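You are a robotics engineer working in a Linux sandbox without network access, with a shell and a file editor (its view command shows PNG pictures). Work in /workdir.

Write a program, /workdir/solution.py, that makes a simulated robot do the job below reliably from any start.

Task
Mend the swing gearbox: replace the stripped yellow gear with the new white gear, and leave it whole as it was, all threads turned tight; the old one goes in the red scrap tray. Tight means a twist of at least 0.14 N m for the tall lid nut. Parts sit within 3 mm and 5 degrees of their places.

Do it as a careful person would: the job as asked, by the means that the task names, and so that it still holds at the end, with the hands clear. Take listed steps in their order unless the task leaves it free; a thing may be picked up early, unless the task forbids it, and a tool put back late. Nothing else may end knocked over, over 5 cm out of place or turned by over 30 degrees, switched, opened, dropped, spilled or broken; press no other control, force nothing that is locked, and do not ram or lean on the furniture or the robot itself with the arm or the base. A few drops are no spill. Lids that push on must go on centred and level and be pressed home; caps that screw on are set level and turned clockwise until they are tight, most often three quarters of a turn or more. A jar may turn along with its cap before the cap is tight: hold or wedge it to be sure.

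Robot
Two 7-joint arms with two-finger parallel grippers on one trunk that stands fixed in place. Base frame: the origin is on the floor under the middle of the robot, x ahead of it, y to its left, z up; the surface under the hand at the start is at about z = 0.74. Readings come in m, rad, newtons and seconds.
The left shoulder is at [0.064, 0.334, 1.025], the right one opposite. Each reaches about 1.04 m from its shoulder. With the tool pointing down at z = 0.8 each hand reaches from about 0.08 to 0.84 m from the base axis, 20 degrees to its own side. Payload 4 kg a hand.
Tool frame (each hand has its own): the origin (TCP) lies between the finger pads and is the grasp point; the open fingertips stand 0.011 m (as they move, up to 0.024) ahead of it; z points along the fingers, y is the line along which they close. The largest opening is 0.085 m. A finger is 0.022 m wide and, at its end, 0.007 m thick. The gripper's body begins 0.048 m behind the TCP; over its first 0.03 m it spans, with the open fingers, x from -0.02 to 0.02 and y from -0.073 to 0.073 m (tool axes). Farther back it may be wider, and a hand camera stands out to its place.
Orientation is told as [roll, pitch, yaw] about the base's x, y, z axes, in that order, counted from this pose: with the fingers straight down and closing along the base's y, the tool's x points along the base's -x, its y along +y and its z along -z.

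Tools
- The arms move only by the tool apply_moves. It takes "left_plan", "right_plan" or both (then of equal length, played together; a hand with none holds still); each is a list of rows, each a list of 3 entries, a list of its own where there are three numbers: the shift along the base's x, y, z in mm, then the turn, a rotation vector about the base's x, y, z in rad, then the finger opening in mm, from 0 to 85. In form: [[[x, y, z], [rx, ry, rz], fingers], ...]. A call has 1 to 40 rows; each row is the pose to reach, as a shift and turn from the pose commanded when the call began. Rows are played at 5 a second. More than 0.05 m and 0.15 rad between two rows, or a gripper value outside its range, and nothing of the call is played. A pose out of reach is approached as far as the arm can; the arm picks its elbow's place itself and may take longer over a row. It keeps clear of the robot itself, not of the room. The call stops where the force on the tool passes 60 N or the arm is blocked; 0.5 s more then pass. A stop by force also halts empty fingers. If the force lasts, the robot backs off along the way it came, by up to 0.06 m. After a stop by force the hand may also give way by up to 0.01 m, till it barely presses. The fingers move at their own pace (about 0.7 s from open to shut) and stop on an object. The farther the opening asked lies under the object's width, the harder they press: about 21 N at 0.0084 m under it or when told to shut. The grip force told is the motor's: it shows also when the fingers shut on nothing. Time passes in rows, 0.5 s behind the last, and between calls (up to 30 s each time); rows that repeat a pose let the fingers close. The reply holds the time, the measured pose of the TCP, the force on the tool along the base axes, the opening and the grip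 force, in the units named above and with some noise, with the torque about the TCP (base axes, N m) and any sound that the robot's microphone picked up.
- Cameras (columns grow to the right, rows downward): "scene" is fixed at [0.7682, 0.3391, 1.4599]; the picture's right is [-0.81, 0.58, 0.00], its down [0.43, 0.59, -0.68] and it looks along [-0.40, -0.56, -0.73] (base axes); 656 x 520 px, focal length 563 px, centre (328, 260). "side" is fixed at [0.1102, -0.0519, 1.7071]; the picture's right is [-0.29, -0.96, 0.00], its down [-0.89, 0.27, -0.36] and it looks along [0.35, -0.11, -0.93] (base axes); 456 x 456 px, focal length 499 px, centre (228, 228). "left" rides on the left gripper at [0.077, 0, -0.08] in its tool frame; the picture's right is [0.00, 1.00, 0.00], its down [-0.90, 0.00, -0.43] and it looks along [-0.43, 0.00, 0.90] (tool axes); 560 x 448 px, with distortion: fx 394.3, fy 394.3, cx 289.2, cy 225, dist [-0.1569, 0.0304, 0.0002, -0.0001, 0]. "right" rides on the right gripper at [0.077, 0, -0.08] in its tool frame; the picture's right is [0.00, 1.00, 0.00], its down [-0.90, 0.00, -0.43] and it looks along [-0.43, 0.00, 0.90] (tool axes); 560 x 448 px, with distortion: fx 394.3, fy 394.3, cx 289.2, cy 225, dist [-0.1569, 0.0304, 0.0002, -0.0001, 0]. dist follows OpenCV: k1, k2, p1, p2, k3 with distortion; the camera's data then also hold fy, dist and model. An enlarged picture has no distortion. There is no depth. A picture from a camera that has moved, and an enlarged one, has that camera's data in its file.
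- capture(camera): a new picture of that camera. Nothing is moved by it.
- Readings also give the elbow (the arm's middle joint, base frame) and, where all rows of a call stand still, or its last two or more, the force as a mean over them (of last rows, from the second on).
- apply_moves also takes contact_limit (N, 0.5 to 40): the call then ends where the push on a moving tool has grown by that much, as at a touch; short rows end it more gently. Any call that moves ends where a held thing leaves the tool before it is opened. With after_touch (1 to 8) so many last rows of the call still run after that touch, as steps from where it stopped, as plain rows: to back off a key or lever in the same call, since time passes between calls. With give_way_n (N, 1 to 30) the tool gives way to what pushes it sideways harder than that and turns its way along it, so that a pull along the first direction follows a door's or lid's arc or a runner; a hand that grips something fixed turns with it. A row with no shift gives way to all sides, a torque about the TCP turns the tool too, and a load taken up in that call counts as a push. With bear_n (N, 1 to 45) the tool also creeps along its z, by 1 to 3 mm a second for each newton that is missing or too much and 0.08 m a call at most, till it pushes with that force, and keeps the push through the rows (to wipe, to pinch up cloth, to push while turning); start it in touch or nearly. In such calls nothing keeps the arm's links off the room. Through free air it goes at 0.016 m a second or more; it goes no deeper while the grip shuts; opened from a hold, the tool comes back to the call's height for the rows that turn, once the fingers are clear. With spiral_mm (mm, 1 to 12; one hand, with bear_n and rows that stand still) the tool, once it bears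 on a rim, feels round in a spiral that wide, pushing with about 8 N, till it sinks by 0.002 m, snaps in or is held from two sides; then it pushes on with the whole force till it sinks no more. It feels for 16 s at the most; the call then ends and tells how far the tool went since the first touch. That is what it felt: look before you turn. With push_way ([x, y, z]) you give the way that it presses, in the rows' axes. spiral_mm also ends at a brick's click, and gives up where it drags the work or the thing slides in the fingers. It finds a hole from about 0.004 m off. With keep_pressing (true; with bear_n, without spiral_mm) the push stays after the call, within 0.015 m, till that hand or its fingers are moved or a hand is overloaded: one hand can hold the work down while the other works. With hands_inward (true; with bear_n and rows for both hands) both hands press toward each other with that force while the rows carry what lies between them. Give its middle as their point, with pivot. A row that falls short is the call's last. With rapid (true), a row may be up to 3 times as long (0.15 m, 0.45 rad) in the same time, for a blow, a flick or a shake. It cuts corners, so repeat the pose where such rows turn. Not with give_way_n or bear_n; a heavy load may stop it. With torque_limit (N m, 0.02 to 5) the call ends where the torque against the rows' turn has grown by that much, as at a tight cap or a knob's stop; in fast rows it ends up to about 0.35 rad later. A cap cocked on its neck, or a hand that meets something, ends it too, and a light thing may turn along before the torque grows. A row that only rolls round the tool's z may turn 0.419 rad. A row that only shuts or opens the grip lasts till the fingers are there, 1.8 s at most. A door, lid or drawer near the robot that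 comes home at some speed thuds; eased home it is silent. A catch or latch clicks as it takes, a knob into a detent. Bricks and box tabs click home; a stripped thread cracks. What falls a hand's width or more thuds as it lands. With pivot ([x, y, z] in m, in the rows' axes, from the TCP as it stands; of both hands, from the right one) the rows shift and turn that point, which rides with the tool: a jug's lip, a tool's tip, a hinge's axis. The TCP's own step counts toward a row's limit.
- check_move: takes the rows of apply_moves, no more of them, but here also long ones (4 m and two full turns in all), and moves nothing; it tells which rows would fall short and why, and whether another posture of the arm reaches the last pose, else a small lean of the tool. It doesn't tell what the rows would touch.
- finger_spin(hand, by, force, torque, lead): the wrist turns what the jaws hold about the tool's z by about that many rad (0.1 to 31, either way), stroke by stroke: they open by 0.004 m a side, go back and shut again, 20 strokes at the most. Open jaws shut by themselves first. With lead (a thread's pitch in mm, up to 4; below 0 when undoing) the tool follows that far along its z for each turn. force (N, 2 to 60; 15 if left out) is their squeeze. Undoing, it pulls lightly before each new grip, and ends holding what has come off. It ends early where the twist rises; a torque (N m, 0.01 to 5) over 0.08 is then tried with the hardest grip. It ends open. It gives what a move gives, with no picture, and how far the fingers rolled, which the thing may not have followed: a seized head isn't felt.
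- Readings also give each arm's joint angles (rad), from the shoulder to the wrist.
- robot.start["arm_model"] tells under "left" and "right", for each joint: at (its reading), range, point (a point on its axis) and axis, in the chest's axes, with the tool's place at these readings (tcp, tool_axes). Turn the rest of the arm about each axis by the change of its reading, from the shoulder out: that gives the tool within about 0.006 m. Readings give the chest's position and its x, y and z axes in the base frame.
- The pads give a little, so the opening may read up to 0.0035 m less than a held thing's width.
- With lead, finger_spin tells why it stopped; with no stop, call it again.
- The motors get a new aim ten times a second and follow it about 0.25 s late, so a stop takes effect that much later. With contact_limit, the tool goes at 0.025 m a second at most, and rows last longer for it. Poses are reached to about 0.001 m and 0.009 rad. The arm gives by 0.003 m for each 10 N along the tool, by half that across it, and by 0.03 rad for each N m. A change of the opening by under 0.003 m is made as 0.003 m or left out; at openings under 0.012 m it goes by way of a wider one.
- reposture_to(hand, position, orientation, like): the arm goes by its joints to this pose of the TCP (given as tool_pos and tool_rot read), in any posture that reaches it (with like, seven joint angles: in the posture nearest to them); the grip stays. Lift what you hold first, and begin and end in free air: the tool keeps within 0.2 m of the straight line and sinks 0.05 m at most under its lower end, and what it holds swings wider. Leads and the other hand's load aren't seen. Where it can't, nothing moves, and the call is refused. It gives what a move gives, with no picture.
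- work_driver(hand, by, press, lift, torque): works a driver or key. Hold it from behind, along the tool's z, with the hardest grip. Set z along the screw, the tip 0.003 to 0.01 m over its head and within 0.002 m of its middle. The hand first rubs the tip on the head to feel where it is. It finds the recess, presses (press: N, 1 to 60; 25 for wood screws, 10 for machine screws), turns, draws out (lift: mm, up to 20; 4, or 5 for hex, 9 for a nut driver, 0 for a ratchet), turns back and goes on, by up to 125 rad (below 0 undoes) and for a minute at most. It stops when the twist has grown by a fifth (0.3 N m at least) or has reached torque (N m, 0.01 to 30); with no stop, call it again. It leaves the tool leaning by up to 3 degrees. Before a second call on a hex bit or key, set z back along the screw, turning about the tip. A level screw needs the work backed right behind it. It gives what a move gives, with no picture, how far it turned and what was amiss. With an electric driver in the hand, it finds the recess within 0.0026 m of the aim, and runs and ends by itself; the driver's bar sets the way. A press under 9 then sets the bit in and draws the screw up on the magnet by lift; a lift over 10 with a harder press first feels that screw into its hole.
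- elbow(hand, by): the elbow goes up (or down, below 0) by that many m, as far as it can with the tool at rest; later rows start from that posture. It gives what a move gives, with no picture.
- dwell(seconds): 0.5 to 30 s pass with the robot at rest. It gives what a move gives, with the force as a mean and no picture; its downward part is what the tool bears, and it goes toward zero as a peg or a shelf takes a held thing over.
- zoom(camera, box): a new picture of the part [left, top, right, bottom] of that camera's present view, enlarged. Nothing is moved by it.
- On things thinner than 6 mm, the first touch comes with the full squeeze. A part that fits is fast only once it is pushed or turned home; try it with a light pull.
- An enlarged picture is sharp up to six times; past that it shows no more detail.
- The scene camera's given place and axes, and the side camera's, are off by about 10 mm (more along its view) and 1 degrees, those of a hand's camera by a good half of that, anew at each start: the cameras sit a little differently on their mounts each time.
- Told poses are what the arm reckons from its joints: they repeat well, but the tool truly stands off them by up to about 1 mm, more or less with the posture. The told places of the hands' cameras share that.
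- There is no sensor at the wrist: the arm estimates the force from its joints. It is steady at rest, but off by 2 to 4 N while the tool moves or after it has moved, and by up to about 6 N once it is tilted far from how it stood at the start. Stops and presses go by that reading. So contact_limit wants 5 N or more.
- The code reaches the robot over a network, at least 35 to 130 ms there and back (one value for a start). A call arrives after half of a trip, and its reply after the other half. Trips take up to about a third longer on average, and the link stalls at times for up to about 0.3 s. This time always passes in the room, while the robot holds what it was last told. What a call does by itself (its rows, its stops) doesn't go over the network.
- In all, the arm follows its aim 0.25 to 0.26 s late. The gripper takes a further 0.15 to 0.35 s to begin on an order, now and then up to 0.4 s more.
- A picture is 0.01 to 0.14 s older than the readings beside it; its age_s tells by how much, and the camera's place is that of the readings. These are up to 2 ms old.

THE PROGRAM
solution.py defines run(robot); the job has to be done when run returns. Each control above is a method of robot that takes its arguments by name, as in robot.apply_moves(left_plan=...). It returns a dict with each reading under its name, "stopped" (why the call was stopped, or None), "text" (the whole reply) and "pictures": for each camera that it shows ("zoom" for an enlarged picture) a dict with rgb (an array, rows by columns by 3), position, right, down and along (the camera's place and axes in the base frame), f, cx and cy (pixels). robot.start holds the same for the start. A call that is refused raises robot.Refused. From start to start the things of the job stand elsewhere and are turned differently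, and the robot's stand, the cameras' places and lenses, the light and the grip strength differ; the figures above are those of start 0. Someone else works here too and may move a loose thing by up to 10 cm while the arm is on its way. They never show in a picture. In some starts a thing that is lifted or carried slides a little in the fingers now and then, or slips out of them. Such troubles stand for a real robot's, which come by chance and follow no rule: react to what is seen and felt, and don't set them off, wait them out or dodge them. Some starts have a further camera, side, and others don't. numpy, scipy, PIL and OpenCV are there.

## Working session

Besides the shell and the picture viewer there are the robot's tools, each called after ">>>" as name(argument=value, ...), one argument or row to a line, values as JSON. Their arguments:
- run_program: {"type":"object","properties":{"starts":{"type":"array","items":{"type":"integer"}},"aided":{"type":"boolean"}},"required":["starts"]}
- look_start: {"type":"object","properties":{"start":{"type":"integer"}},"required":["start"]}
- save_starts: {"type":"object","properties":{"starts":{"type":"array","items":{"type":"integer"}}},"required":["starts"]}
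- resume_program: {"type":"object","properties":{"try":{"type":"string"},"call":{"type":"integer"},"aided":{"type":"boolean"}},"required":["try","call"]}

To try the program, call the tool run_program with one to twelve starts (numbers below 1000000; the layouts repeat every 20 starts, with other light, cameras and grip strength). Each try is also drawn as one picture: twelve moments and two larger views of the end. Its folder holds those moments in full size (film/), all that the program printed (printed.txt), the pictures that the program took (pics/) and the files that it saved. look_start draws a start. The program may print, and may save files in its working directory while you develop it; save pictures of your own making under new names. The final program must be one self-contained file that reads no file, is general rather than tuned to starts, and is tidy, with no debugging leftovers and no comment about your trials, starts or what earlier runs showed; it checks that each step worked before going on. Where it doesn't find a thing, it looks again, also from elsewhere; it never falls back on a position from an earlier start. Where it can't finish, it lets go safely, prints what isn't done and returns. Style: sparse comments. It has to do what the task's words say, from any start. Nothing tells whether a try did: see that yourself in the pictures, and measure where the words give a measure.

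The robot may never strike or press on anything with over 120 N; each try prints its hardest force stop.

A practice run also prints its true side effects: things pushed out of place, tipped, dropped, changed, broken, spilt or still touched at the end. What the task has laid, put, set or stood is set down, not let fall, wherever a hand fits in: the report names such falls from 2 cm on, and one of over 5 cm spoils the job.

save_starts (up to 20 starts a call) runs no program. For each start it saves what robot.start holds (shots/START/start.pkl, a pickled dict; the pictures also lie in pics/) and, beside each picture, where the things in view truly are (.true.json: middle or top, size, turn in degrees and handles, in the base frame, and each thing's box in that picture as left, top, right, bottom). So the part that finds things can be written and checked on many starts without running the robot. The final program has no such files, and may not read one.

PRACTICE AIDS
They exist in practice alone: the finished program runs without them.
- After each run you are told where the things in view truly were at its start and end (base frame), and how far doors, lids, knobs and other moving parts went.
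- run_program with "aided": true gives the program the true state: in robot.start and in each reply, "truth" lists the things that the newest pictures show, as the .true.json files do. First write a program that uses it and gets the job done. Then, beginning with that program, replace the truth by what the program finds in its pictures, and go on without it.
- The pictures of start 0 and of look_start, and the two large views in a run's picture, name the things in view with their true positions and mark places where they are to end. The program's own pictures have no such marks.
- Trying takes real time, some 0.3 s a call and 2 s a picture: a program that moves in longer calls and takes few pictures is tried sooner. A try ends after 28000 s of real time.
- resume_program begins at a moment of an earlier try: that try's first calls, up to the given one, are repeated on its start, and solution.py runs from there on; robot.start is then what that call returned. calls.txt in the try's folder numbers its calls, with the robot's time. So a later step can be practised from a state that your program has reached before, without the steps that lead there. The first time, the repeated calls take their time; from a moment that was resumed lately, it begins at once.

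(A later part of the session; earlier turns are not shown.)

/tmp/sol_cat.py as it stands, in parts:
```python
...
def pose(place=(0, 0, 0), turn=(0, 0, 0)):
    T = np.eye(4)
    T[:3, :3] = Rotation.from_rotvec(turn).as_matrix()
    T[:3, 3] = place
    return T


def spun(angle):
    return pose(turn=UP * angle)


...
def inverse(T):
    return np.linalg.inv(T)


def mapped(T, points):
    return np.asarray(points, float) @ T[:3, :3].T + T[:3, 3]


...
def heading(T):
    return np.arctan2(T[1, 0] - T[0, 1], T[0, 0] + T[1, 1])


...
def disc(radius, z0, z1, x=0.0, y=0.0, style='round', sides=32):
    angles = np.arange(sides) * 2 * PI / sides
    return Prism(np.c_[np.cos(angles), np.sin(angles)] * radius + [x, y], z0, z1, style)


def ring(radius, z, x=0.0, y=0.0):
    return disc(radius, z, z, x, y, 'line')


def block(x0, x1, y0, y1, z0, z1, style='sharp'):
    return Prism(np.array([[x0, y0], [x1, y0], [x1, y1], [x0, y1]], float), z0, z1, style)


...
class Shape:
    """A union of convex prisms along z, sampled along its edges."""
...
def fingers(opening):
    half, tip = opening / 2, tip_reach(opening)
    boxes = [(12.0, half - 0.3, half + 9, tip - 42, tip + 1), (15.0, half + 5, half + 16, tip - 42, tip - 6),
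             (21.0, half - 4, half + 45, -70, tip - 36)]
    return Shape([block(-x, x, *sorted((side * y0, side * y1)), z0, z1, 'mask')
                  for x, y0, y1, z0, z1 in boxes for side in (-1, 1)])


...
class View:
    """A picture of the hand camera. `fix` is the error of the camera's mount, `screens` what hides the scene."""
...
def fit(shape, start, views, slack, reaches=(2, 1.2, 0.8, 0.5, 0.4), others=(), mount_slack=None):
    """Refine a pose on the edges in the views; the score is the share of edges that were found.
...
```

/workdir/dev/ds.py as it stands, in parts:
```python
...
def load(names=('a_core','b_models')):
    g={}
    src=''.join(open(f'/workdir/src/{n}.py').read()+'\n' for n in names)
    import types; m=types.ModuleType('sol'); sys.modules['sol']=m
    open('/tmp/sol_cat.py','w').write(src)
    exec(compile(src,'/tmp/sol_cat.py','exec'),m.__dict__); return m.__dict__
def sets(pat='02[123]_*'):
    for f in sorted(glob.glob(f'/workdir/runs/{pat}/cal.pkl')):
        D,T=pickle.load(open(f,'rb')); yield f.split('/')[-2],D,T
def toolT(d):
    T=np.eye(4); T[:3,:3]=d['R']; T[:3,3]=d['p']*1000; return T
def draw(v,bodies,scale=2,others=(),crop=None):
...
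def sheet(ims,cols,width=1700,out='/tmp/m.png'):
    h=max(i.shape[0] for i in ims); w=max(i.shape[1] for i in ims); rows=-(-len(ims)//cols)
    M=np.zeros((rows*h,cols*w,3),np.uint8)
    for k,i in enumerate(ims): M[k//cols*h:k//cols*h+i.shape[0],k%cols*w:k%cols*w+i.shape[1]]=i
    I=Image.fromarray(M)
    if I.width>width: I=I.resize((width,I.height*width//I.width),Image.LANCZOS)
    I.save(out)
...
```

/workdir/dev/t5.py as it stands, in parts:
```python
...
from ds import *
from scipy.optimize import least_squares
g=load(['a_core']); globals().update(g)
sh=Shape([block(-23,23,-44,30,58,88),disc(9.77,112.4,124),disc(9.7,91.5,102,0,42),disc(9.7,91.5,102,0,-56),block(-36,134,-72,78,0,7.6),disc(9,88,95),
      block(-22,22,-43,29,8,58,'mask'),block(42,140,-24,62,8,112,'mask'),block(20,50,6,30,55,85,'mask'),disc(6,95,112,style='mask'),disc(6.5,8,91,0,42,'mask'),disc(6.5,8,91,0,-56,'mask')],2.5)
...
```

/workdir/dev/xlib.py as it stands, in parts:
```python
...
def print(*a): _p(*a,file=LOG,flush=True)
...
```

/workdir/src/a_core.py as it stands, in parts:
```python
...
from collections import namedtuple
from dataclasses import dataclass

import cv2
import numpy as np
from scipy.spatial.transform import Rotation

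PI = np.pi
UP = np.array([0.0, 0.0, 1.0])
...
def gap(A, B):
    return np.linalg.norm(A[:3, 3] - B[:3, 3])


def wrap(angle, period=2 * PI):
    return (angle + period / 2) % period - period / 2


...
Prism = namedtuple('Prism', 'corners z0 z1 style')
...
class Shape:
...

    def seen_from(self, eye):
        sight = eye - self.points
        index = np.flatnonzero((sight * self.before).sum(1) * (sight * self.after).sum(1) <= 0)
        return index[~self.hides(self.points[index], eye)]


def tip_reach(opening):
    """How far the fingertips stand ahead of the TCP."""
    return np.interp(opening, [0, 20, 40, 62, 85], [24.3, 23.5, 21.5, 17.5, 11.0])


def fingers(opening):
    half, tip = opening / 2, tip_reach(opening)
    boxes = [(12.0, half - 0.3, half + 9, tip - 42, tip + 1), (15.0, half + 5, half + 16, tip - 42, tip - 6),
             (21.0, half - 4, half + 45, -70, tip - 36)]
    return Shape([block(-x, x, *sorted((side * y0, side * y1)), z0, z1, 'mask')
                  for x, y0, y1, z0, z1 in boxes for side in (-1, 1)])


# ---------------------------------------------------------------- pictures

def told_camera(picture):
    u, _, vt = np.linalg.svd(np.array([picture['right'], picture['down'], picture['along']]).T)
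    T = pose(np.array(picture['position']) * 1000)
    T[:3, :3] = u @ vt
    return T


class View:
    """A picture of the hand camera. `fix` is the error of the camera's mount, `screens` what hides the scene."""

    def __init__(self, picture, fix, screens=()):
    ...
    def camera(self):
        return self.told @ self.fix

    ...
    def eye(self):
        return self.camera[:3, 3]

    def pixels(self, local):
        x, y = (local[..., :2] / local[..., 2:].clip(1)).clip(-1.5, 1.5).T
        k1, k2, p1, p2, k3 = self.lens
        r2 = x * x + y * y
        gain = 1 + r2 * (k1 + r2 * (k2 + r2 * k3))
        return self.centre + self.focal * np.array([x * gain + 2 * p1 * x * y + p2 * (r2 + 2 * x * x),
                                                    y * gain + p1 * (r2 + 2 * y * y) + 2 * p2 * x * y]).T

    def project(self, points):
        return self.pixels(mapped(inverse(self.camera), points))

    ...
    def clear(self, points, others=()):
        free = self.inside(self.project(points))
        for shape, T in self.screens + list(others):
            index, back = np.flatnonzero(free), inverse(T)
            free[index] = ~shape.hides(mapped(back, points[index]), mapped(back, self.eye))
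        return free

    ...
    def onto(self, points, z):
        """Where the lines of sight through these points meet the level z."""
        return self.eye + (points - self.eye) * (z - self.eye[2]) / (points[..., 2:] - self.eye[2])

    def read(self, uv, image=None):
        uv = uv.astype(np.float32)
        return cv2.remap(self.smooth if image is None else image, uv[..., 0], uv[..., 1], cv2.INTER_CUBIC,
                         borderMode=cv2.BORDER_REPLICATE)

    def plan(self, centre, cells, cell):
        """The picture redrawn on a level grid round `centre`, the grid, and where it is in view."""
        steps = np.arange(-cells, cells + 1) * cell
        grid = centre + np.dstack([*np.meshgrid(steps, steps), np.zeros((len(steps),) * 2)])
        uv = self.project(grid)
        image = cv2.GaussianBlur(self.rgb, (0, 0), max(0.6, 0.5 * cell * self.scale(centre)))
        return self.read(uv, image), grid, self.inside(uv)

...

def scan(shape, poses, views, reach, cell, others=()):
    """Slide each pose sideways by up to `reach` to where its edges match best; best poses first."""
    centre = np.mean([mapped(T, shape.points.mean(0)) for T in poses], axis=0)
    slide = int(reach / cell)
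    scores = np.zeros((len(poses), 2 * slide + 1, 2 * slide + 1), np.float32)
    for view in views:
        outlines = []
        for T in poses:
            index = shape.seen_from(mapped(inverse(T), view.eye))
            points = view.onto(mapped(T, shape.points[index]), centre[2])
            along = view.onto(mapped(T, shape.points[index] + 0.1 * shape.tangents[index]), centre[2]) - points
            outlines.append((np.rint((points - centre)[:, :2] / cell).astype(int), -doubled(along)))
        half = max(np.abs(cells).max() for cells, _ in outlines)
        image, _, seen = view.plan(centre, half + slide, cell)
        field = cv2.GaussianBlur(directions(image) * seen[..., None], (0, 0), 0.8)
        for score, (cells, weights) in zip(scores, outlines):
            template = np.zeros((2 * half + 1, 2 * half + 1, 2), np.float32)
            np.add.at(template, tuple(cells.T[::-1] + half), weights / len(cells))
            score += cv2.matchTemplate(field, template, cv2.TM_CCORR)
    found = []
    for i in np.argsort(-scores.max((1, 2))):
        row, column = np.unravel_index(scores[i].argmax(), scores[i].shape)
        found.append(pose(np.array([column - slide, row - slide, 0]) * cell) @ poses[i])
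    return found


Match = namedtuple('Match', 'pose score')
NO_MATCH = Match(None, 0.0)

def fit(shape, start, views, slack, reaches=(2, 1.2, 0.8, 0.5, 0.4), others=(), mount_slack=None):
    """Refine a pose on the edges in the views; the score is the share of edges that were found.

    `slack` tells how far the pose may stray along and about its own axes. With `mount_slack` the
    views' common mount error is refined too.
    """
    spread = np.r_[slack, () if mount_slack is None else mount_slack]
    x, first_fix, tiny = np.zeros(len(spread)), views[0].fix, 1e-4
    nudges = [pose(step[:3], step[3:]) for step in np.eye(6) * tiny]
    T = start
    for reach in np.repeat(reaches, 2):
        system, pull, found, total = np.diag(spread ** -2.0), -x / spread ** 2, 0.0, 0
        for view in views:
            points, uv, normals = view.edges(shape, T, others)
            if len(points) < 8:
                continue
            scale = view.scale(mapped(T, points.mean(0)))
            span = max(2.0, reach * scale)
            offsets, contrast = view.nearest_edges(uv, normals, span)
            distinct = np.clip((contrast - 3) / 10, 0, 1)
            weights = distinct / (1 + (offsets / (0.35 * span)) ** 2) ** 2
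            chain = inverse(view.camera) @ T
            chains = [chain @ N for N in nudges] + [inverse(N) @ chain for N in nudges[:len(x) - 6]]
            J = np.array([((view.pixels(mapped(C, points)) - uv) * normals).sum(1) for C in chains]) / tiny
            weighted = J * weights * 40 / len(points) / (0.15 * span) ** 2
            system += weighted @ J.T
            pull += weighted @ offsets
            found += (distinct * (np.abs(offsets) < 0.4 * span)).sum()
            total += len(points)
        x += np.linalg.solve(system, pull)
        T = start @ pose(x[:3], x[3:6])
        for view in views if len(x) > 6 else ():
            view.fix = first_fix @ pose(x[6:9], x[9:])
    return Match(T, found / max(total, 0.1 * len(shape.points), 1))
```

```bash
cd /workdir && cat > dev/t9.py <<'EOF'
import sys; sys.path.insert(0,'/workdir/dev')
from ds import *
g=load(['a_core']); globals().update(g)
for name,D,T in sets():
    b=T['gearbox parts board']; B=pose(np.array(b['centre'])*1000)@spun(np.radians(b['yaw']))
    G=np.array(T['new white gear']['centre'])*1000; K=np.array(T['blue swing knob']['centre'])*1000
    tr=[t for n,t in T.items() if 'tray' in n][0]
    print(name[4:], 'board',B[:2,3].round(),b['yaw'],'gear',G.round(),T['new white gear']['tilt'],'in board',mapped(inverse(B),G)[:2].round(),'rel gb',(G-K)[:2].round(),'tray',(np.array(tr['centre'])*1000-K)[:2].round(),tr['yaw'])
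print([(n,t['centre'],t['size']) for n,t in T.items()])
EOF
python3 dev/t9.py
```

```text
start4 board [360.  67.] -102.0 gear [251.  55. 757.] 37 in board [  34. -104.] rel gb [-139.  205.] tray [ -41. -168.] -117.0
start5 board [355. -65.] -90.0 gear [ 259. -259.  750.] 0 in board [194. -96.] rel gb [-131.   -9.] tray [ -82. -176.] -70.0
start20 board [355.  35.] -90.0 gear [ 273. -125.  750.] 0 in board [160. -82.] rel gb [-117.   25.] tray [  23. -185.] -109.0
start21 board [445. 107.] -115.0 gear [489.   3. 757.] 36 in board [76. 84.] rel gb [ 99. 153.] tray [  71. -224.] -56.0
start22 board [444.  65.] -80.0 gear [347.  11. 757.] 38 in board [  36. -105.] rel gb [-43. 161.] tray [  -7. -170.] -96.0
start23 board [422.  52.] -113.0 gear [332. 106. 758.] 41 in board [ -15. -104.] rel gb [-58. 256.] tray [ -46. -183.] -116.0
start26 board [333.  65.] -106.0 gear [296.  22. 762.] 0 in board [ 52. -24.] rel gb [-94. 172.] tray [ -89. -190.] -80.0
start27 board [355.  35.] -90.0 gear [ 311. -121.  750.] 0 in board [156. -44.] rel gb [-79.  29.] tray [   6. -176.] -127.0
start28 board [464.  77.] -59.0 gear [565.  91. 762.] 0 in board [40. 94.] rel gb [175. 241.] tray [  49. -166.] -79.0
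start29 board [348.  56.] -125.0 gear [355.  16. 762.] 0 in board [29. 29.] rel gb [-35. 166.] tray [  37. -237.] -61.0
start30 board [359. -15.] -106.0 gear [281.  13. 762.] 0 in board [ -5. -83.] rel gb [-109.  213.] tray [ -31. -209.] -85.0
start31 board [355.  35.] -90.0 gear [314. -69. 750.] 0 in board [104. -41.] rel gb [-76.  81.] tray [ -11. -225.] -113.0
start32 board [355.  35.] -90.0 gear [ 297. -184.  750.] 0 in board [219. -58.] rel gb [-93. -34.] tray [  65. -202.] -96.0
start33 board [335.  80.] -123.0 gear [350.  63. 762.] 0 in board [ 6. 22.] rel gb [-40. 213.] tray [ 108. -220.] -100.0
start34 board [473.  43.] -72.0 gear [382.  69. 762.] 0 in board [-53. -79.] rel gb [ -8. 219.] tray [  65. -205.] -71.0
start35 board [397.  56.] -78.0 gear [413.  -2. 762.] 0 in board [60.  4.] rel gb [ 23. 148.] tray [  93. -228.] -80.0
start36 board [359.  85.] -102.0 gear [405.  55. 762.] 0 in board [20. 51.] rel gb [ 15. 205.] tray [  23. -171.] -108.0
start37 board [453.  99.] -102.0 gear [369.  39. 756.] 31 in board [ 76. -70.] rel gb [-21. 189.] tray [ 104. -162.] -108.0
start38 board [382. 100.] -93.0 gear [277.  98. 757.] 36 in board [   7. -105.] rel gb [-113.  248.] tray [   3. -189.] -93.0
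start39 board [356.  70.] -121.0 gear [286. 131. 762.] 0 in board [-16. -91.] rel gb [-104.  281.] tray [ -96. -179.] -100.0Traceback (most recent call last):
  File "/workdir/dev/t9.py", line 9, in <module>
    print([(n,t['centre'],t['size']) for n,t in T.items()])
              ~^^^^^^^^^^
KeyError: 'centre'
```

```bash
cd /workdir && cat > dev/t10.py <<'EOF'
import sys; sys.path.insert(0,'/workdir/dev')
from ds import *
ims=[]
for k,(name,D,T) in enumerate(sets()):
    if name[-2:] in ('28','21','37'):
        ims+=[d['pic']['rgb'] for d in D if d['tag'] in('survey','board','gear')][:4]
        print(name,[(n,t.get('centre'),t.get('size'),t.get('yaw')) for n,t in T.items() if 'leaf' in n or 'short' in n or 'sheet' in n or 'instr' in n])
print(list(T))
sheet(ims,4,2000)
EOF
python3 dev/t10.py
```

```text
022_start21 [('gearbox leaflet', [0.725, -0.2, 0.873], [0.42, 0.193, 0.265], -90.0), ('red work shorts', [0.437, 0.395, 0.767], None, None)]
022_start28 [('gearbox leaflet', [0.723, -0.125, 0.873], [0.42, 0.193, 0.265], -93.0), ('red work shorts', [0.437, 0.395, 0.767], None, None)]
023_start37 [('gearbox leaflet', [0.747, -0.137, 0.873], [0.42, 0.193, 0.265], -94.0), ('red work shorts', [0.437, 0.395, 0.767], None, None)]
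['new white gear', 'gearbox lid', 'tall lid nut', 'blue swing knob', 'scrap', 'red scrap tray', 'gearbox parts board', 'table fan motor', 'gearbox leaflet', 'red work shorts']
```

View /tmp/m.png

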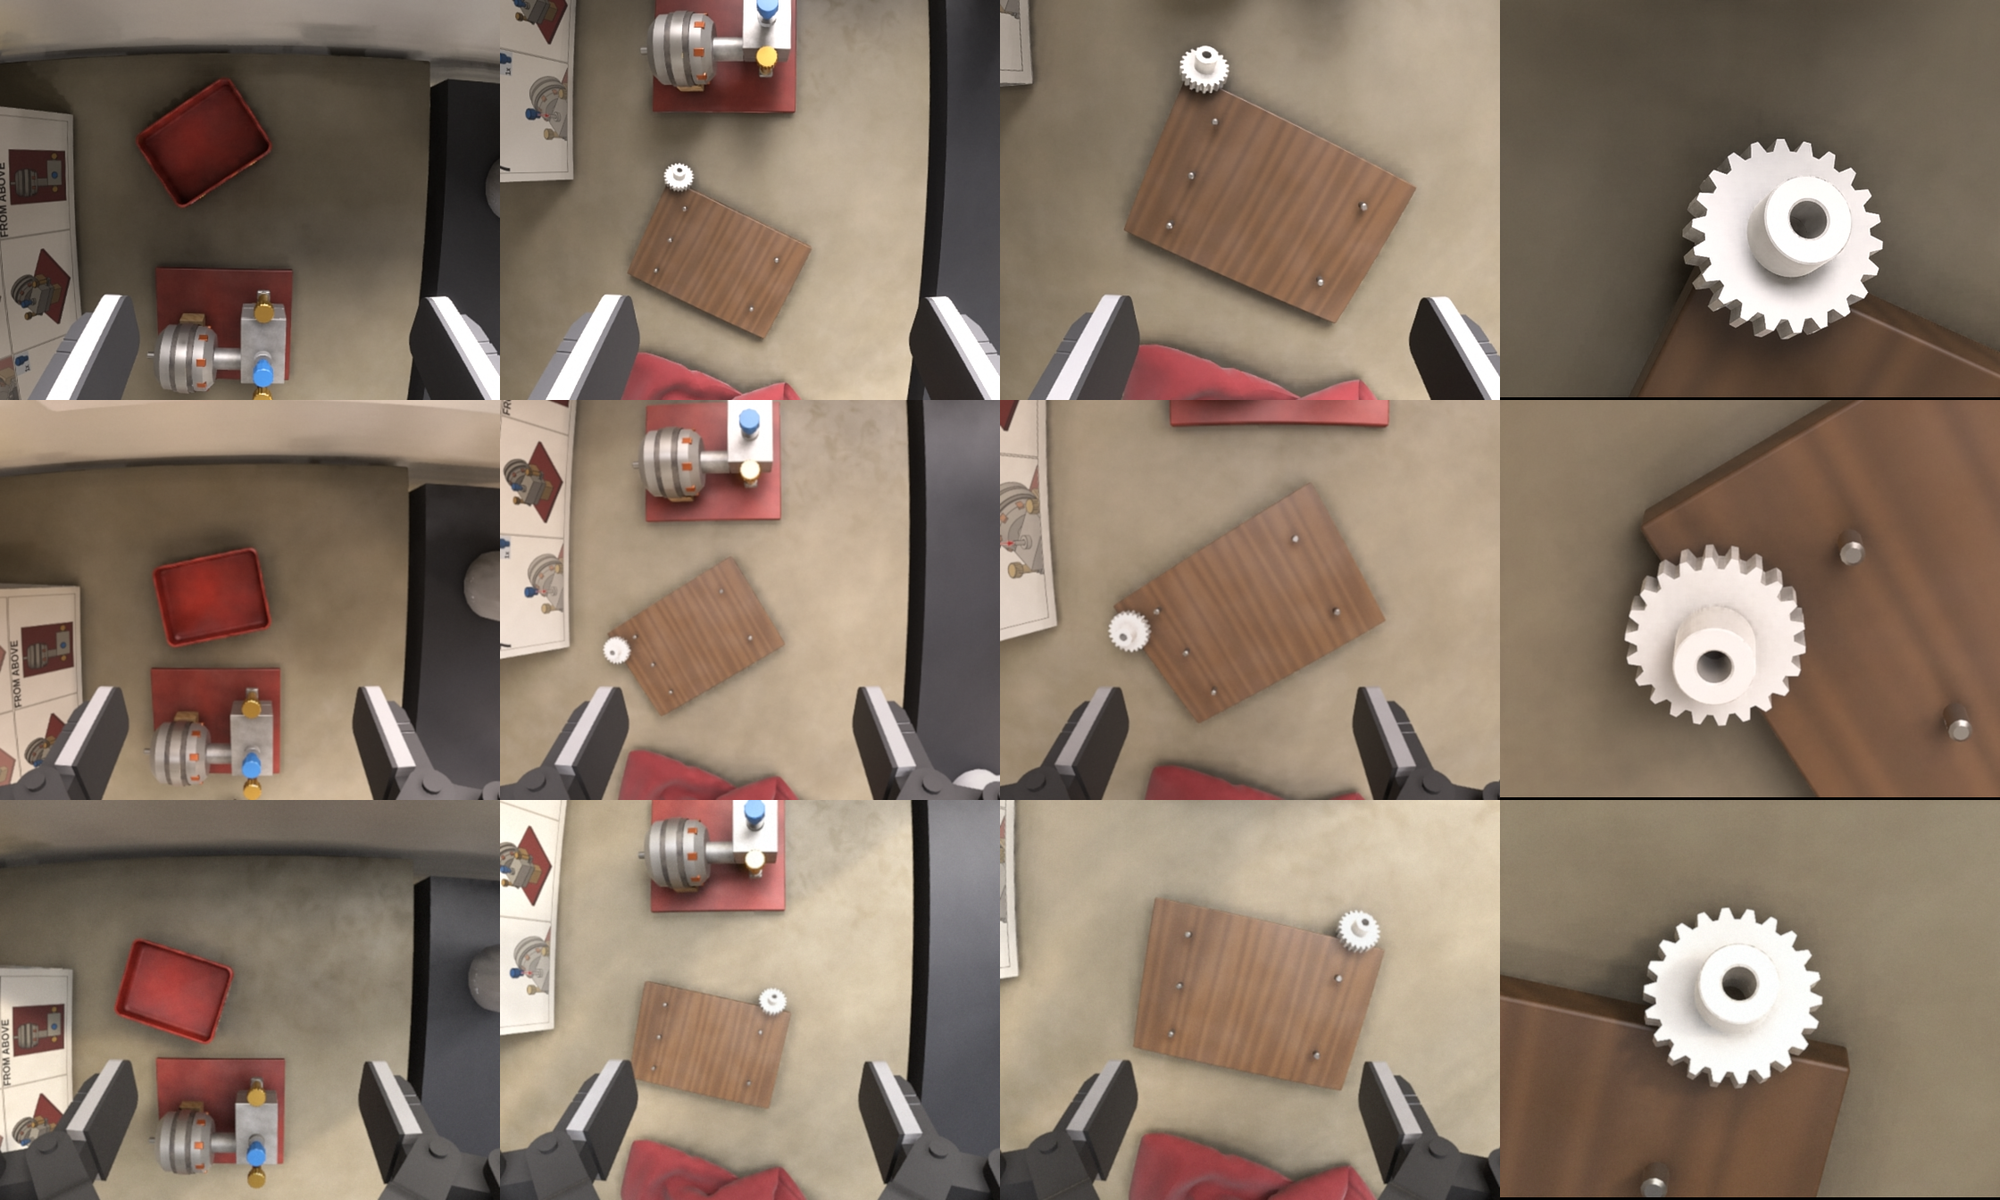

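```bash
cd /workdir
cat > dev/t11.py <<'EOF'
import sys; sys.path.insert(0,'/workdir/dev')
from ds import *
g=load(['a_core']); globals().update(g)
FIX=pickle.load(open('dev/fix.pkl','rb')); fix=FIX['s0']
def V0(r,i):
    d=pickle.load(open(f'runs/{r}_start0/cal.pkl','rb'))[i]; return View(d['pic'],fix,[(fingers(d['w']*1000),toolT(d))])
sh=Shape([block(-36,134,-72,78,0,7.6),block(-23,23,-44,30,48,58.4,'mask'),block(-23,23,-44,30,58.45,58.45,'line'),block(-20.3,20.3,-41.3,27.3,58.45,58.45,'line'),
  disc(3.05,58,110.8),disc(2.47,58,73.5,0,42),disc(2.47,58,73.5,0,-56),block(-6,6,30,48.4,50,58),block(-6,6,-63,-44,50,58),block(42,140,-24,62,8,112,'mask'),block(20,50,6,30,55,85,'mask')],2.5)
P=pose([390.2,-149.6,740.3])
ims=[]
for r,i in (('012',2),('012',4),('012',6),('013',5),('013',7),('016',0)):
    v=V0(r,i); m=fit(sh,P,[v],[1,1,.01,1e-4,1e-4,.01],(1,.6)); print(r,i,m.score,m.pose[:3,3],heading(m.pose))
    ims.append(draw(v,[(sh,m.pose)],1))
sheet(ims,3)
EOF
python3 dev/t11.py
```

```text
012 2 0.25393087 [ 390.196 -149.701  740.3  ] 0.0070308256707977985
012 4 0.722469 [ 390.1   -149.943  740.3  ] 0.006642589706258495
012 6 0.5304301 [ 390.035 -149.718  740.299] 0.007052836269583285
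013 5 0.6529709 [ 389.909 -149.678  740.3  ] 0.006272941315992833
013 7 0.3028511 [ 390.283 -149.384  740.3  ] 0.005418761768940022
016 0 0.31210023 [ 390.065 -149.851  740.3  ] 0.0055511321443148754
```

View /tmp/m.png

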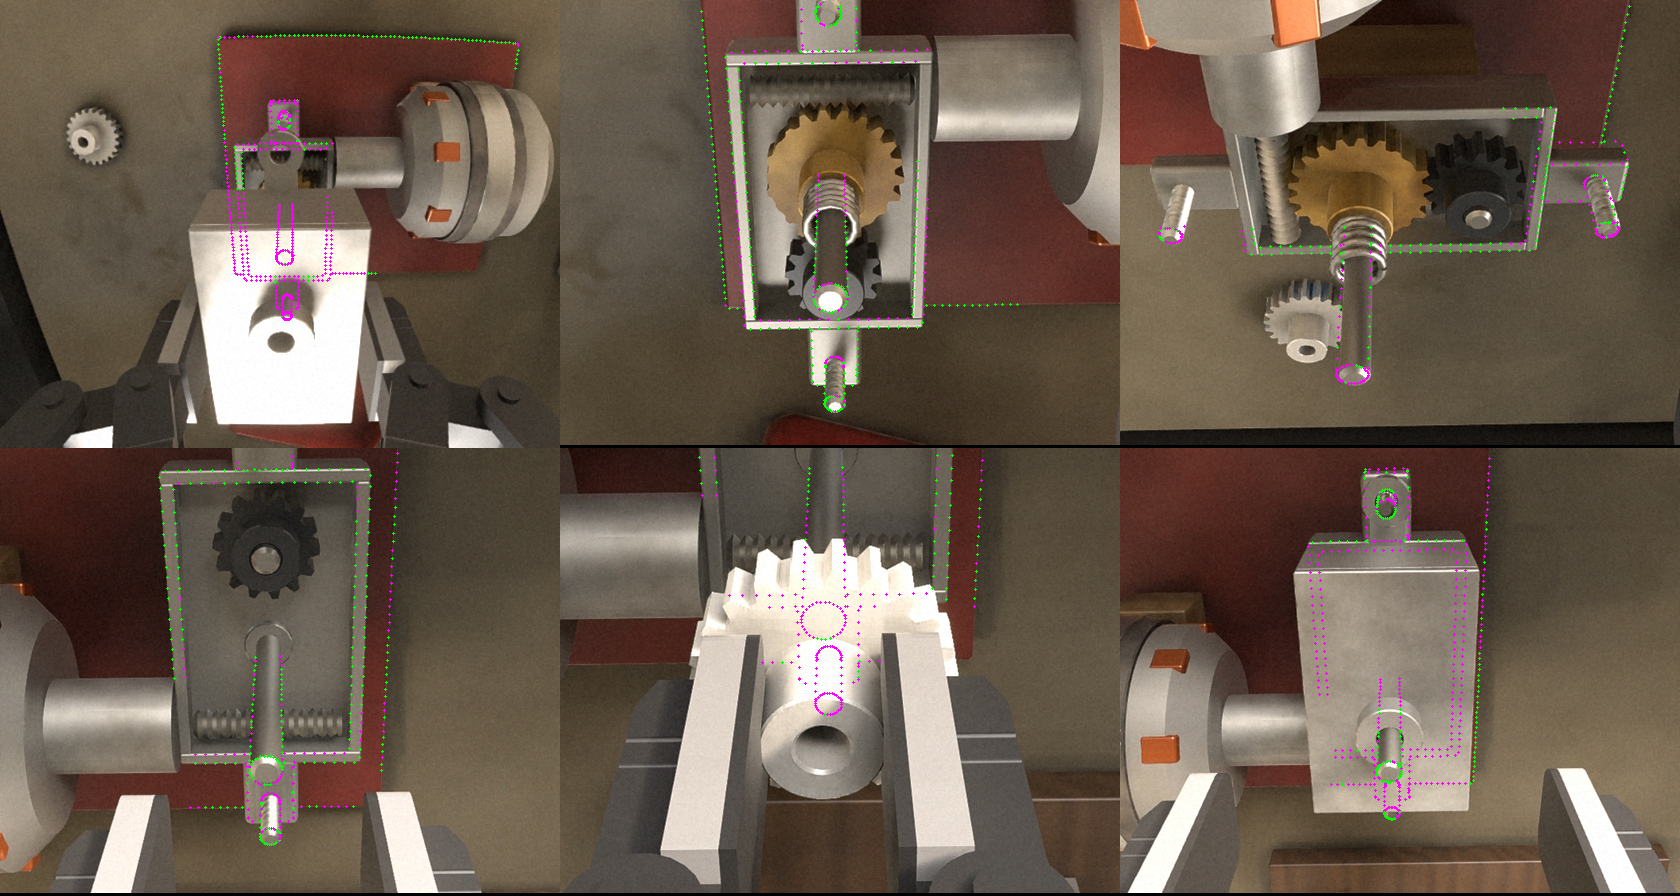

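```bash
cd /workdir && python3 - <<'EOF'
s=open('src/a_core.py').read()
s=s.replace("from dataclasses import dataclass\n","")
s=s.replace("from scipy.spatial.transform import Rotation\n","from scipy.optimize import least_squares\nfrom scipy.spatial.transform import Rotation\n")
old=s[s.index("def tip_reach"):s.index("# ---------------------------------------------------------------- pictures")]
new='''def tip_reach(opening):
    """How far the fingertips stand ahead of the TCP."""
    return np.interp(opening, [0, 20, 40, 62, 85], [24.3, 23.5, 21.5, 17.5, 11.0])


def paired(boxes, style):
    return [block(-x, x, *sorted((side * y0, side * y1)), z0, z1, style)
            for x, y0, y1, z0, z1 in boxes for side in (-1, 1)]


def finger_mask(opening):
    half, tip = opening / 2, -tip_reach(opening)
    return Shape(paired([(12, half - 0.3, half + 9, tip - 1, tip + 42), (15, half + 5, half + 16, tip + 6, tip + 42),
                         (21, half - 4, half + 45, tip + 36, 70)], 'mask'))


def gripper(opening):
    """The room that the gripper takes on its way in along its axis."""
    half, tip = opening / 2, -tip_reach(opening)
    fingers = paired([(11, half, half + 7.5, tip, 50), (14, half + 5, half + 15, tip + 16, 50),
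                      (20, half, min(half + 42, 73), tip + 38, 78)], 'sharp')
    return Shape(fingers + [block(-45, 45, -60, 60, 78, 200), block(-100, -20, -25, 25, 62, 200)], 5)


'''
s=s.replace(old,new)
s=s.replace('''    def seen_from(self, eye):''','''    def distance(self, points):
        return min((points @ normals.T - offsets).max(1).min() for normals, offsets in self.hulls)

    def seen_from(self, eye):''')
s=s.replace("def scan(shape, poses, views, reach, cell, others=()):","def scan(shape, poses, views, reach, cell):")
s=s.replace("others=(), mount_slack=None):","others=(), axes=np.eye(4), mount_slack=None):")
s=s.replace('''    `slack` tells how far the pose may stray along and about its own axes. With `mount_slack` the
    views' common mount error is refined too.''','''    `slack` tells how far the pose may stray along and about `axes` (in the shape's frame). With
    `mount_slack` the views' common mount error is refined too.''')
s=s.replace("    T = start\n    for reach","    T, back = start, inverse(axes)\n    for reach")
s=s.replace("chains = [chain @ N for N in nudges]","chains = [chain @ axes @ N @ back for N in nudges]")
s=s.replace("T = start @ pose(x[:3], x[3:6])","T = start @ axes @ pose(x[:3], x[3:6]) @ back")
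s+='''

def best(matches):
    return max(matches, key=lambda match: match.score, default=NO_MATCH)
'''
open('src/a_core.py','w').write(s)
EOF
cat > src/b_models.py <<'EOF'

# ---------------------------------------------------------------- the things of the job
# A part's origin is the middle of its underside, the gearbox's is the foot of its shaft's axis.

TABLE = 740.0
TOOTH = 2 * PI / 22
PITCH = 0.8
STUDS = (42.0, -56.0)
SHAFT_TOP, STUD_TOP, BOARD_TOP, PEG_TOP = 110.8, 73.5, 11.8, 20.5
PEG_PLACES = ((62, 42), (62, -42), (-62, 34), (-62, -34), (62, 0))

FLANK = np.array([[14.88, -1.5], [17.15, -0.65], [17.15, 0.65], [14.88, 1.5]])
TEETH = Prism(np.vstack([FLANK @ spun(k * TOOTH)[:2, :2].T for k in range(22)]), 8, 8, 'line')
HUB = [disc(7.5, 8, 20), ring(3.19, 20)]
GEAR = Shape(HUB + [TEETH, disc(15, 0, 8, style='mask')], 1.5)
GEAR_BLANK = Shape(HUB + [disc(16.3, 0, 8)])
KNOB = Shape([disc(5.5, 0, 13.4), disc(9.77, 13.4, 25)])
NUT = Shape([disc(5.47, 0.3, 28), disc(10, 28, 38.5, style='mask'), disc(9.08, 38.4, 39.7, style='mask'),
             ring(9.08, 39.7)])
SPRING = Shape([disc(6.12, 3.3, 13.3), ring(4.22, 13.5)])
LID = Shape([block(-23, 23, -44, 30, 0, 30), disc(9, 30, 37.3), ring(3.65, 37.3)]
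            + [prism for y in STUDS for prism in (disc(7.1, 0, 3, 0, y, sides=16), ring(3, 3, 0, y))], 2)

STAND = [block(-36, 134, -72, 78, 0, 7.6), block(-23, 23, -44, 30, 8, 58, 'mask'),
         block(42, 140, -24, 62, 8, 112, 'mask'), block(20, 50, 6, 30, 55, 85, 'mask')]
GEARBOX = Shape([STAND[0], *STAND[2:], block(-23, 23, -44, 30, 8, 49, 'mask'), disc(3.05, 58, SHAFT_TOP),
                 block(-23, 23, -44, 30, 58.4, 58.4, 'line'), block(-20.3, 20.3, -41.3, 27.3, 58.4, 58.4, 'line'),
                 block(-23, -20.4, -44, 30, 48, 58.3, 'mask'), block(20.4, 23, -44, 30, 48, 58.3, 'mask'),
                 block(-23, 23, -44, -41.4, 48, 58.3, 'mask'), block(-23, 23, 27.4, 30, 48, 58.3, 'mask'),
                 block(-6, 6, 30, 48.4, 50, 58), block(-6, 6, -63, -44, 50, 58)]
                + [disc(2.47, 58, STUD_TOP, 0, y, sides=16) for y in STUDS], 2)
WHOLE_GEARBOX = Shape(STAND + [block(-23, 23, -44, 30, 58, 88), disc(9, 88, 95), disc(9.77, 112.4, 124),
                               disc(6, 95, 112, style='mask')]
                      + [prism for y in STUDS
                         for prism in (disc(9.7, 91.5, 102, 0, y), disc(6.5, 8, 91, 0, y, 'mask'))], 2.5)
PEGS = Shape([disc(2.07 if x > 0 else 2.34, BOARD_TOP, PEG_TOP, x, y, sides=16) for x, y in PEG_PLACES])
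BOARD = Shape([block(-95, 95, -65, 65, 0, BOARD_TOP)] + PEGS.prisms, 4)
TRAY = Shape([block(-65, 65, -50, 50, 28, 28, 'line'), block(-65, 65, -50, 50, 0, 4, 'mask')]
             + [block(*side, 0, 28, 'mask')
                for side in ((-65, -62, -50, 50), (62, 65, -50, 50), (-65, 65, -50, -47), (-65, 65, 47, 50))], 3)


def blue(rgb):
    return rgb[..., 2] - rgb[..., 0]


def white(rgb):
    return rgb.min(-1)


def yellow(rgb):
    return rgb[..., 1] - rgb[..., 2]


def redness(rgb):
    return (rgb[..., 0] - rgb[..., 1]) / (rgb[..., 0] + 10)

EOF
cat > src/c_find.py <<'EOF'

# ---------------------------------------------------------------- finding things

def ground(view, z=TABLE):
    """Where the middle of the picture meets the level z."""
    return view.onto(view.eye + view.camera[:3, 2], z)


def spots(views, tint, radius, z, others=()):
    """Places at the level z where a patch of about this radius stands out in a tint, strongest first."""
    found, cell = [], radius / 5
    for view in views:
        image, grid, seen = view.plan(ground(view, z), int(0.75 * (view.eye[2] - z) / cell), cell)
        patches = cv2.morphologyEx(tint(image), cv2.MORPH_TOPHAT, cv2.getStructuringElement(cv2.MORPH_ELLIPSE, (17, 17)))
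        patches = cv2.GaussianBlur(cv2.erode(patches * seen, np.ones((3, 3))), (0, 0), 2.5)
        peaks = (patches == cv2.dilate(patches, np.ones((11, 11)))) & (patches > 5)
        free = view.clear(grid[peaks], others)
        found += zip(patches[peaks][free], grid[peaks][free])
    places = []
    for _, place in sorted(found, key=lambda spot: -spot[0]):
        if all(np.linalg.norm(place - known) > 2 * radius for known in places):
            places.append(place)
    return places


def share_seen(shape, T, view):
    return view.clear(mapped(T, shape.points)).mean()


def find_gearbox(views):
    matches = []
    for view in views:
        for place in spots([view], blue, 10, TABLE + 124)[:2]:
            poses = [pose(place - UP * 124) @ spun(k * PI / 36) for k in range(72)]
            T = scan(WHOLE_GEARBOX, poses, [view], 12, 2)[0]
            T, score = fit(WHOLE_GEARBOX, T, [view], [8, 8, 12, 0.02, 0.02, 0.05], (4, 2.5, 1.5))
            matches.append(Match(T, score * share_seen(WHOLE_GEARBOX, T, view)))
    return best(matches)


def find_oblong(shape, views, likely, others):
    """The best match of a flat oblong thing on the table whose pose passes the test `likely`."""
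    matches = []
    for view in views:
        poses = [pose(ground(view)) @ spun(k * PI / 36) for k in range(36)]
        for T in [T for T in scan(shape, poses, [view], 260, 4) if likely(T, view)][:3]:
            T, score = fit(shape, T, [view], [6, 6, 1, 0.003, 0.003, 0.06], (5, 3, 1.5), others)
            matches.append(Match(T, score * share_seen(shape, T, view)))
    return best(matches)


def colour_within(T, view):
    points = mapped(T, [(x, y, 6) for x in (-35, 0, 35) for y in (-25, 0, 25)])
    return np.median(view.read(view.project(points)[None])[0], axis=0)


def calibrate(views, rough):
    """Find the error of the camera's mount, and the gearbox's pose, from views all round the gearbox."""
    sightings = []
    for view in views:
        view.fix = np.eye(4)
        ahead = mapped(rough, UP * 90) - view.eye
        poses = [pose(ahead * push / np.linalg.norm(ahead)) @ rough @ spun(turn)
                 for push in (-16, -8, 0, 8, 16) for turn in (-0.04, 0, 0.04)]
        T, score = best(fit(WHOLE_GEARBOX, T, [view], [8, 8, 12, 0.02, 0.02, 0.05], (4, 2.5, 1.5, 0.8))
                        for T in scan(WHOLE_GEARBOX, poses, [view], 36, 1.5)[:2])
        if score > 0.5:
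            sightings.append((view, T))
    if len(sightings) < 4:
        return NO_MATCH
    marks = WHOLE_GEARBOX.points[::25]

    def misfit(x):
        fix, T = pose(x[:3], x[3:6]), rough @ pose(x[6:9], x[9:])
        errors = [view.pixels(mapped(inverse(view.told @ fix) @ T, marks)) - view.project(mapped(seen, marks))
                  for view, seen in sightings]
        return np.r_[np.ravel(errors), x / [6, 6, 10, 0.015, 0.015, 0.015, 20, 20, 2, 0.003, 0.003, 0.1]]

    x = least_squares(misfit, np.zeros(12), loss='soft_l1', x_scale=[1, 1, 1, 0.01, 0.01, 0.01] * 2).x
    for view in views:
        view.fix = pose(x[:3], x[3:6])
    return fit(WHOLE_GEARBOX, rough @ pose([x[6], x[7], 0], UP * x[11]), views, [3, 3, 1, 0.003, 0.003, 0.02],
               (2, 1.2, 0.8, 0.5), mount_slack=[3, 3, 3, 0.01, 0.01, 0.01])

EOF
cat >> dev/ds.py <<'EOF'
def handT(d): return toolT(d)@np.diag([-1.,1,-1,1])
EOF
cat > dev/t12.py <<'EOF'
import sys,time; sys.path.insert(0,'/workdir/dev')
from ds import *
g=load(['a_core','b_models','c_find']); globals().update(g)
FIX=pickle.load(open('dev/fix.pkl','rb'))
def views(name,D,tags,fix=None): return [View(d['pic'],FIX[name] if fix is None else fix,[(finger_mask(d['w']*1000),handT(d))]) for d in D if d['tag'] in tags]
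for name,D,T in sets():
    K=np.array(T['blue swing knob']['centre'])*1000; P=pose([K[0],K[1],740]); t=time.time()
    m=find_gearbox(views(name,D,['survey'],np.eye(4))); out='gb %.2f %s %.2f %.1fs'%(m.score,(m.pose[:3,3]-P[:3,3]).round(),heading(m.pose),time.time()-t)
    V=views(name,D,['survey']); O=[(WHOLE_GEARBOX,P)]
    away=lambda T: gap(T,P@pose([50,0,0]))>110
    for nm,sh,test in (('gearbox parts board',BOARD,lambda T,v: away(T)),('red scrap tray',TRAY,lambda T,v: away(T) and redness(colour_within(T,v))>.4)):
        t=time.time(); m=find_oblong(sh,V,test,O); c=np.array(T[nm]['centre'])*1000
        out+=' | %.2f %s %.1f red %.2f %.1fs'%(m.score,(m.pose[:3,3]-[c[0],c[1],740]).round(1),np.degrees(wrap(heading(m.pose)-np.radians(T[nm]['yaw']+90),PI)),redness(colour_within(m.pose,V[int(sh is BOARD)])),time.time()-t)
    G=np.array(T['new white gear']['centre'])*1000
    S=spots(V,white,16,755,O); d=[np.linalg.norm((s-G)[:2]) for s in S]
    print(name[4:],out,'| gear rank',np.argmin(d),'%.1f'%min(d),len(S))
EOF
python3 dev/t12.py
```

```text
start4 gb 0.87 [ 2.  2. -3.] 0.00 1.9s | 0.45 [0.9 1.9 0.4] 0.8 red 0.27 0.4s | 0.74 [ 1.9 -1.  -0.7] 0.7 red 0.58 0.3s | gear rank 5 1.4 42
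start5 gb 0.80 [-5. -2. -2.] -0.00 1.8s | 0.76 [-0.8  0.3 -1.4] -0.1 red 0.12 0.4s | 0.88 [ 2.2  1.9 -0.8] 0.1 red 0.57 0.3s | gear rank 5 4.6 46
start20 gb 0.82 [ 2.  5. -0.] 0.01 1.8s | 0.72 [-0.5  0.4 -0.9] -0.1 red 0.21 0.4s | 0.88 [-0.3  0.8 -0.1] 0.3 red 0.52 0.3s | gear rank 3 4.6 36
start21 gb 0.74 [-5.  4. 12.] -0.01 1.7s | 0.27 [0.4 3.  1.1] -0.1 red 0.23 0.4s | 0.82 [-0.4  1.   0.8] -0.2 red 0.55 0.3s | gear rank 0 5.1 27
start22 gb 0.92 [ 5. -3.  3.] 0.00 1.9s | 0.59 [-0.7  1.1  0.7] -0.3 red 0.22 0.4s | 0.69 [ 2.6  0.3 -1.9] 0.6 red 0.46 0.3s | gear rank 8 2.5 37
start23 gb 0.92 [-5. -5.  2.] 0.00 1.8s | 0.29 [-0.6 -0.2  0.2] -0.6 red 0.19 0.4s | 0.65 [ 1.4 -1.3 -1.4] 0.2 red 0.47 0.3s | gear rank 7 2.2 40
start26 gb 0.79 [-5. -3.  7.] 0.01 2.0s | 0.30 [-0.3  0.9 -0.7] -0.2 red 0.25 0.5s | 0.82 [ 1.6  0.5 -1.7] -0.4 red 0.61 0.3s | gear rank 2 0.2 41
start27 gb 0.87 [ 3. -5.  0.] -0.01 1.7s | 0.72 [ 0.   0.3 -1.4] -0.2 red 0.24 0.4s | 0.60 [ 1.  -0.  -1.1] 0.5 red 0.57 0.3s | gear rank 0 7.0 35
start28 gb 0.73 [  8.   7. -10.] 0.00 2.0s | 0.44 [-0.   1.3  0.9] -0.3 red 0.23 0.4s | 0.87 [0.1 0.3 1.8] 0.2 red 0.60 0.3s | gear rank 0 0.6 35
start29 gb 0.88 [-4.  0.  4.] 0.01 2.0s | 0.27 [-0.3 -1.2  0.5] 0.2 red 0.18 0.4s | 0.87 [ 0.3 -0.5 -0.1] -0.1 red 0.58 0.3s | gear rank 0 2.9 32
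start30 gb 0.83 [ 2.  6. -9.] -0.01 1.9s | 0.42 [ 0.6 -0.8  0.1] -0.3 red 0.17 0.4s | 0.43 [3.3 3.6 0. ] -0.1 red 0.44 0.3s | gear rank 2 3.9 49
start31 gb 0.77 [ -3.  -7. -10.] 0.01 1.8s | 0.73 [-0.2 -0.4 -2. ] 0.1 red 0.16 0.4s | 0.59 [ 2.2 -0.6 -2.9] -0.6 red 0.54 0.3s | gear rank 7 6.0 35
start32 gb 0.85 [ -1. -14.  -1.] 0.01 1.6s | 0.70 [ 0.4 -1.3 -0.1] -0.1 red 0.26 0.4s | 0.89 [ 0.  -1.   0.2] 0.2 red 0.59 0.3s | gear rank 1 6.9 32
start33 gb 0.88 [-0. -6.  1.] -0.01 1.9s | 0.22 [ 316.7 -519.5   -0.1] 25.0 red 0.04 0.5s | 0.83 [-1.7 -0.3  0.7] 0.3 red 0.52 0.3s | gear rank 4 1.0 36
start34 gb 0.88 [ 3. -9. -5.] 0.01 1.9s | 0.58 [-1.   0.4 -0. ] -1.1 red 0.17 0.4s | 0.89 [-0.9  0.1 -0.1] 0.1 red 0.59 0.3s | gear rank 1 2.4 38
start35 gb 0.87 [6. 4. 2.] 0.00 2.5s | 0.44 [-0.1  2.1  0.8] 1.7 red 0.16 0.5s | 0.85 [-2.2 -0.  -1.3] -0.4 red 0.57 0.3s | gear rank 5 1.6 49
start36 gb 0.82 [-3.  5. -1.] -0.00 2.4s | 0.54 [0.8 2.4 0.6] 0.1 red 0.22 0.5s | 0.47 [ 0.9 -1.  -2.1] -2.0 red 0.57 0.3s | gear rank 0 1.0 39
start37 gb 0.73 [  4.  -6. -16.] -0.00 2.3s | 0.36 [ 0.  -1.   1.1] 0.2 red 0.20 0.6s | 0.52 [-0.4 -1.  -1.2] -1.6 red 0.53 0.4s | gear rank 9 5.6 38
start38 gb 0.88 [ -0. -11.   5.] -0.00 2.2s | 0.73 [-0.   0.4 -0.8] 0.7 red 0.20 0.5s | 0.53 [ 1.1 -1.3 -4.7] -0.7 red 0.52 0.4s | gear rank 2 4.4 42
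start39 gb 0.87 [-3.  4. -1.] 0.01 2.1s | 0.40 [-2.4  2.9 -2.2] 0.8 red 0.22 0.5s | 0.60 [ 0.8 -2.2 -1.3] -0.3 red 0.56 0.3s | gear rank 0 2.5 36
```

```bash
cd /workdir && cat > dev/t13.py <<'EOF'
import sys,time; sys.path.insert(0,'/workdir/dev')
from ds import *
g=load(['a_core','b_models','c_find']); globals().update(g)
FIX=pickle.load(open('dev/fix.pkl','rb'))
def views(name,D,tags,fix=None): return [View(d['pic'],FIX[name] if fix is None else fix,[(finger_mask(d['w']*1000),handT(d))]) for d in D if d['tag'] in tags]
ims=[]
for name,D,T in sets():
    if name[-2:] not in('33','29','23','37'): continue
    K=np.array(T['blue swing knob']['centre'])*1000; P=pose([K[0],K[1],740]); O=[(WHOLE_GEARBOX,P)]
    b=T['gearbox parts board']; B=pose([b['centre'][0]*1000,b['centre'][1]*1000,740])@spun(np.radians(b['yaw']+90))
    V=views(name,D,['survey']); S=spots(V,white,16,755,O)
    for v in V+views(name,D,['board']):
        im=draw(v,[(BOARD,fit(BOARD,B,[v],[1,1,1,.003,.003,.01]).pose)] if v is not V[0] else [],1)
        for k,s in enumerate(S[:10]):
            u=v.project(s[None])[0].astype(int); cv2.putText(im,str(k),tuple(u),0,.6,(0,255,255),2)
        ims.append(im)
sheet(ims,3)
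EOF
python3 dev/t13.py
```

```text
(no output)
```

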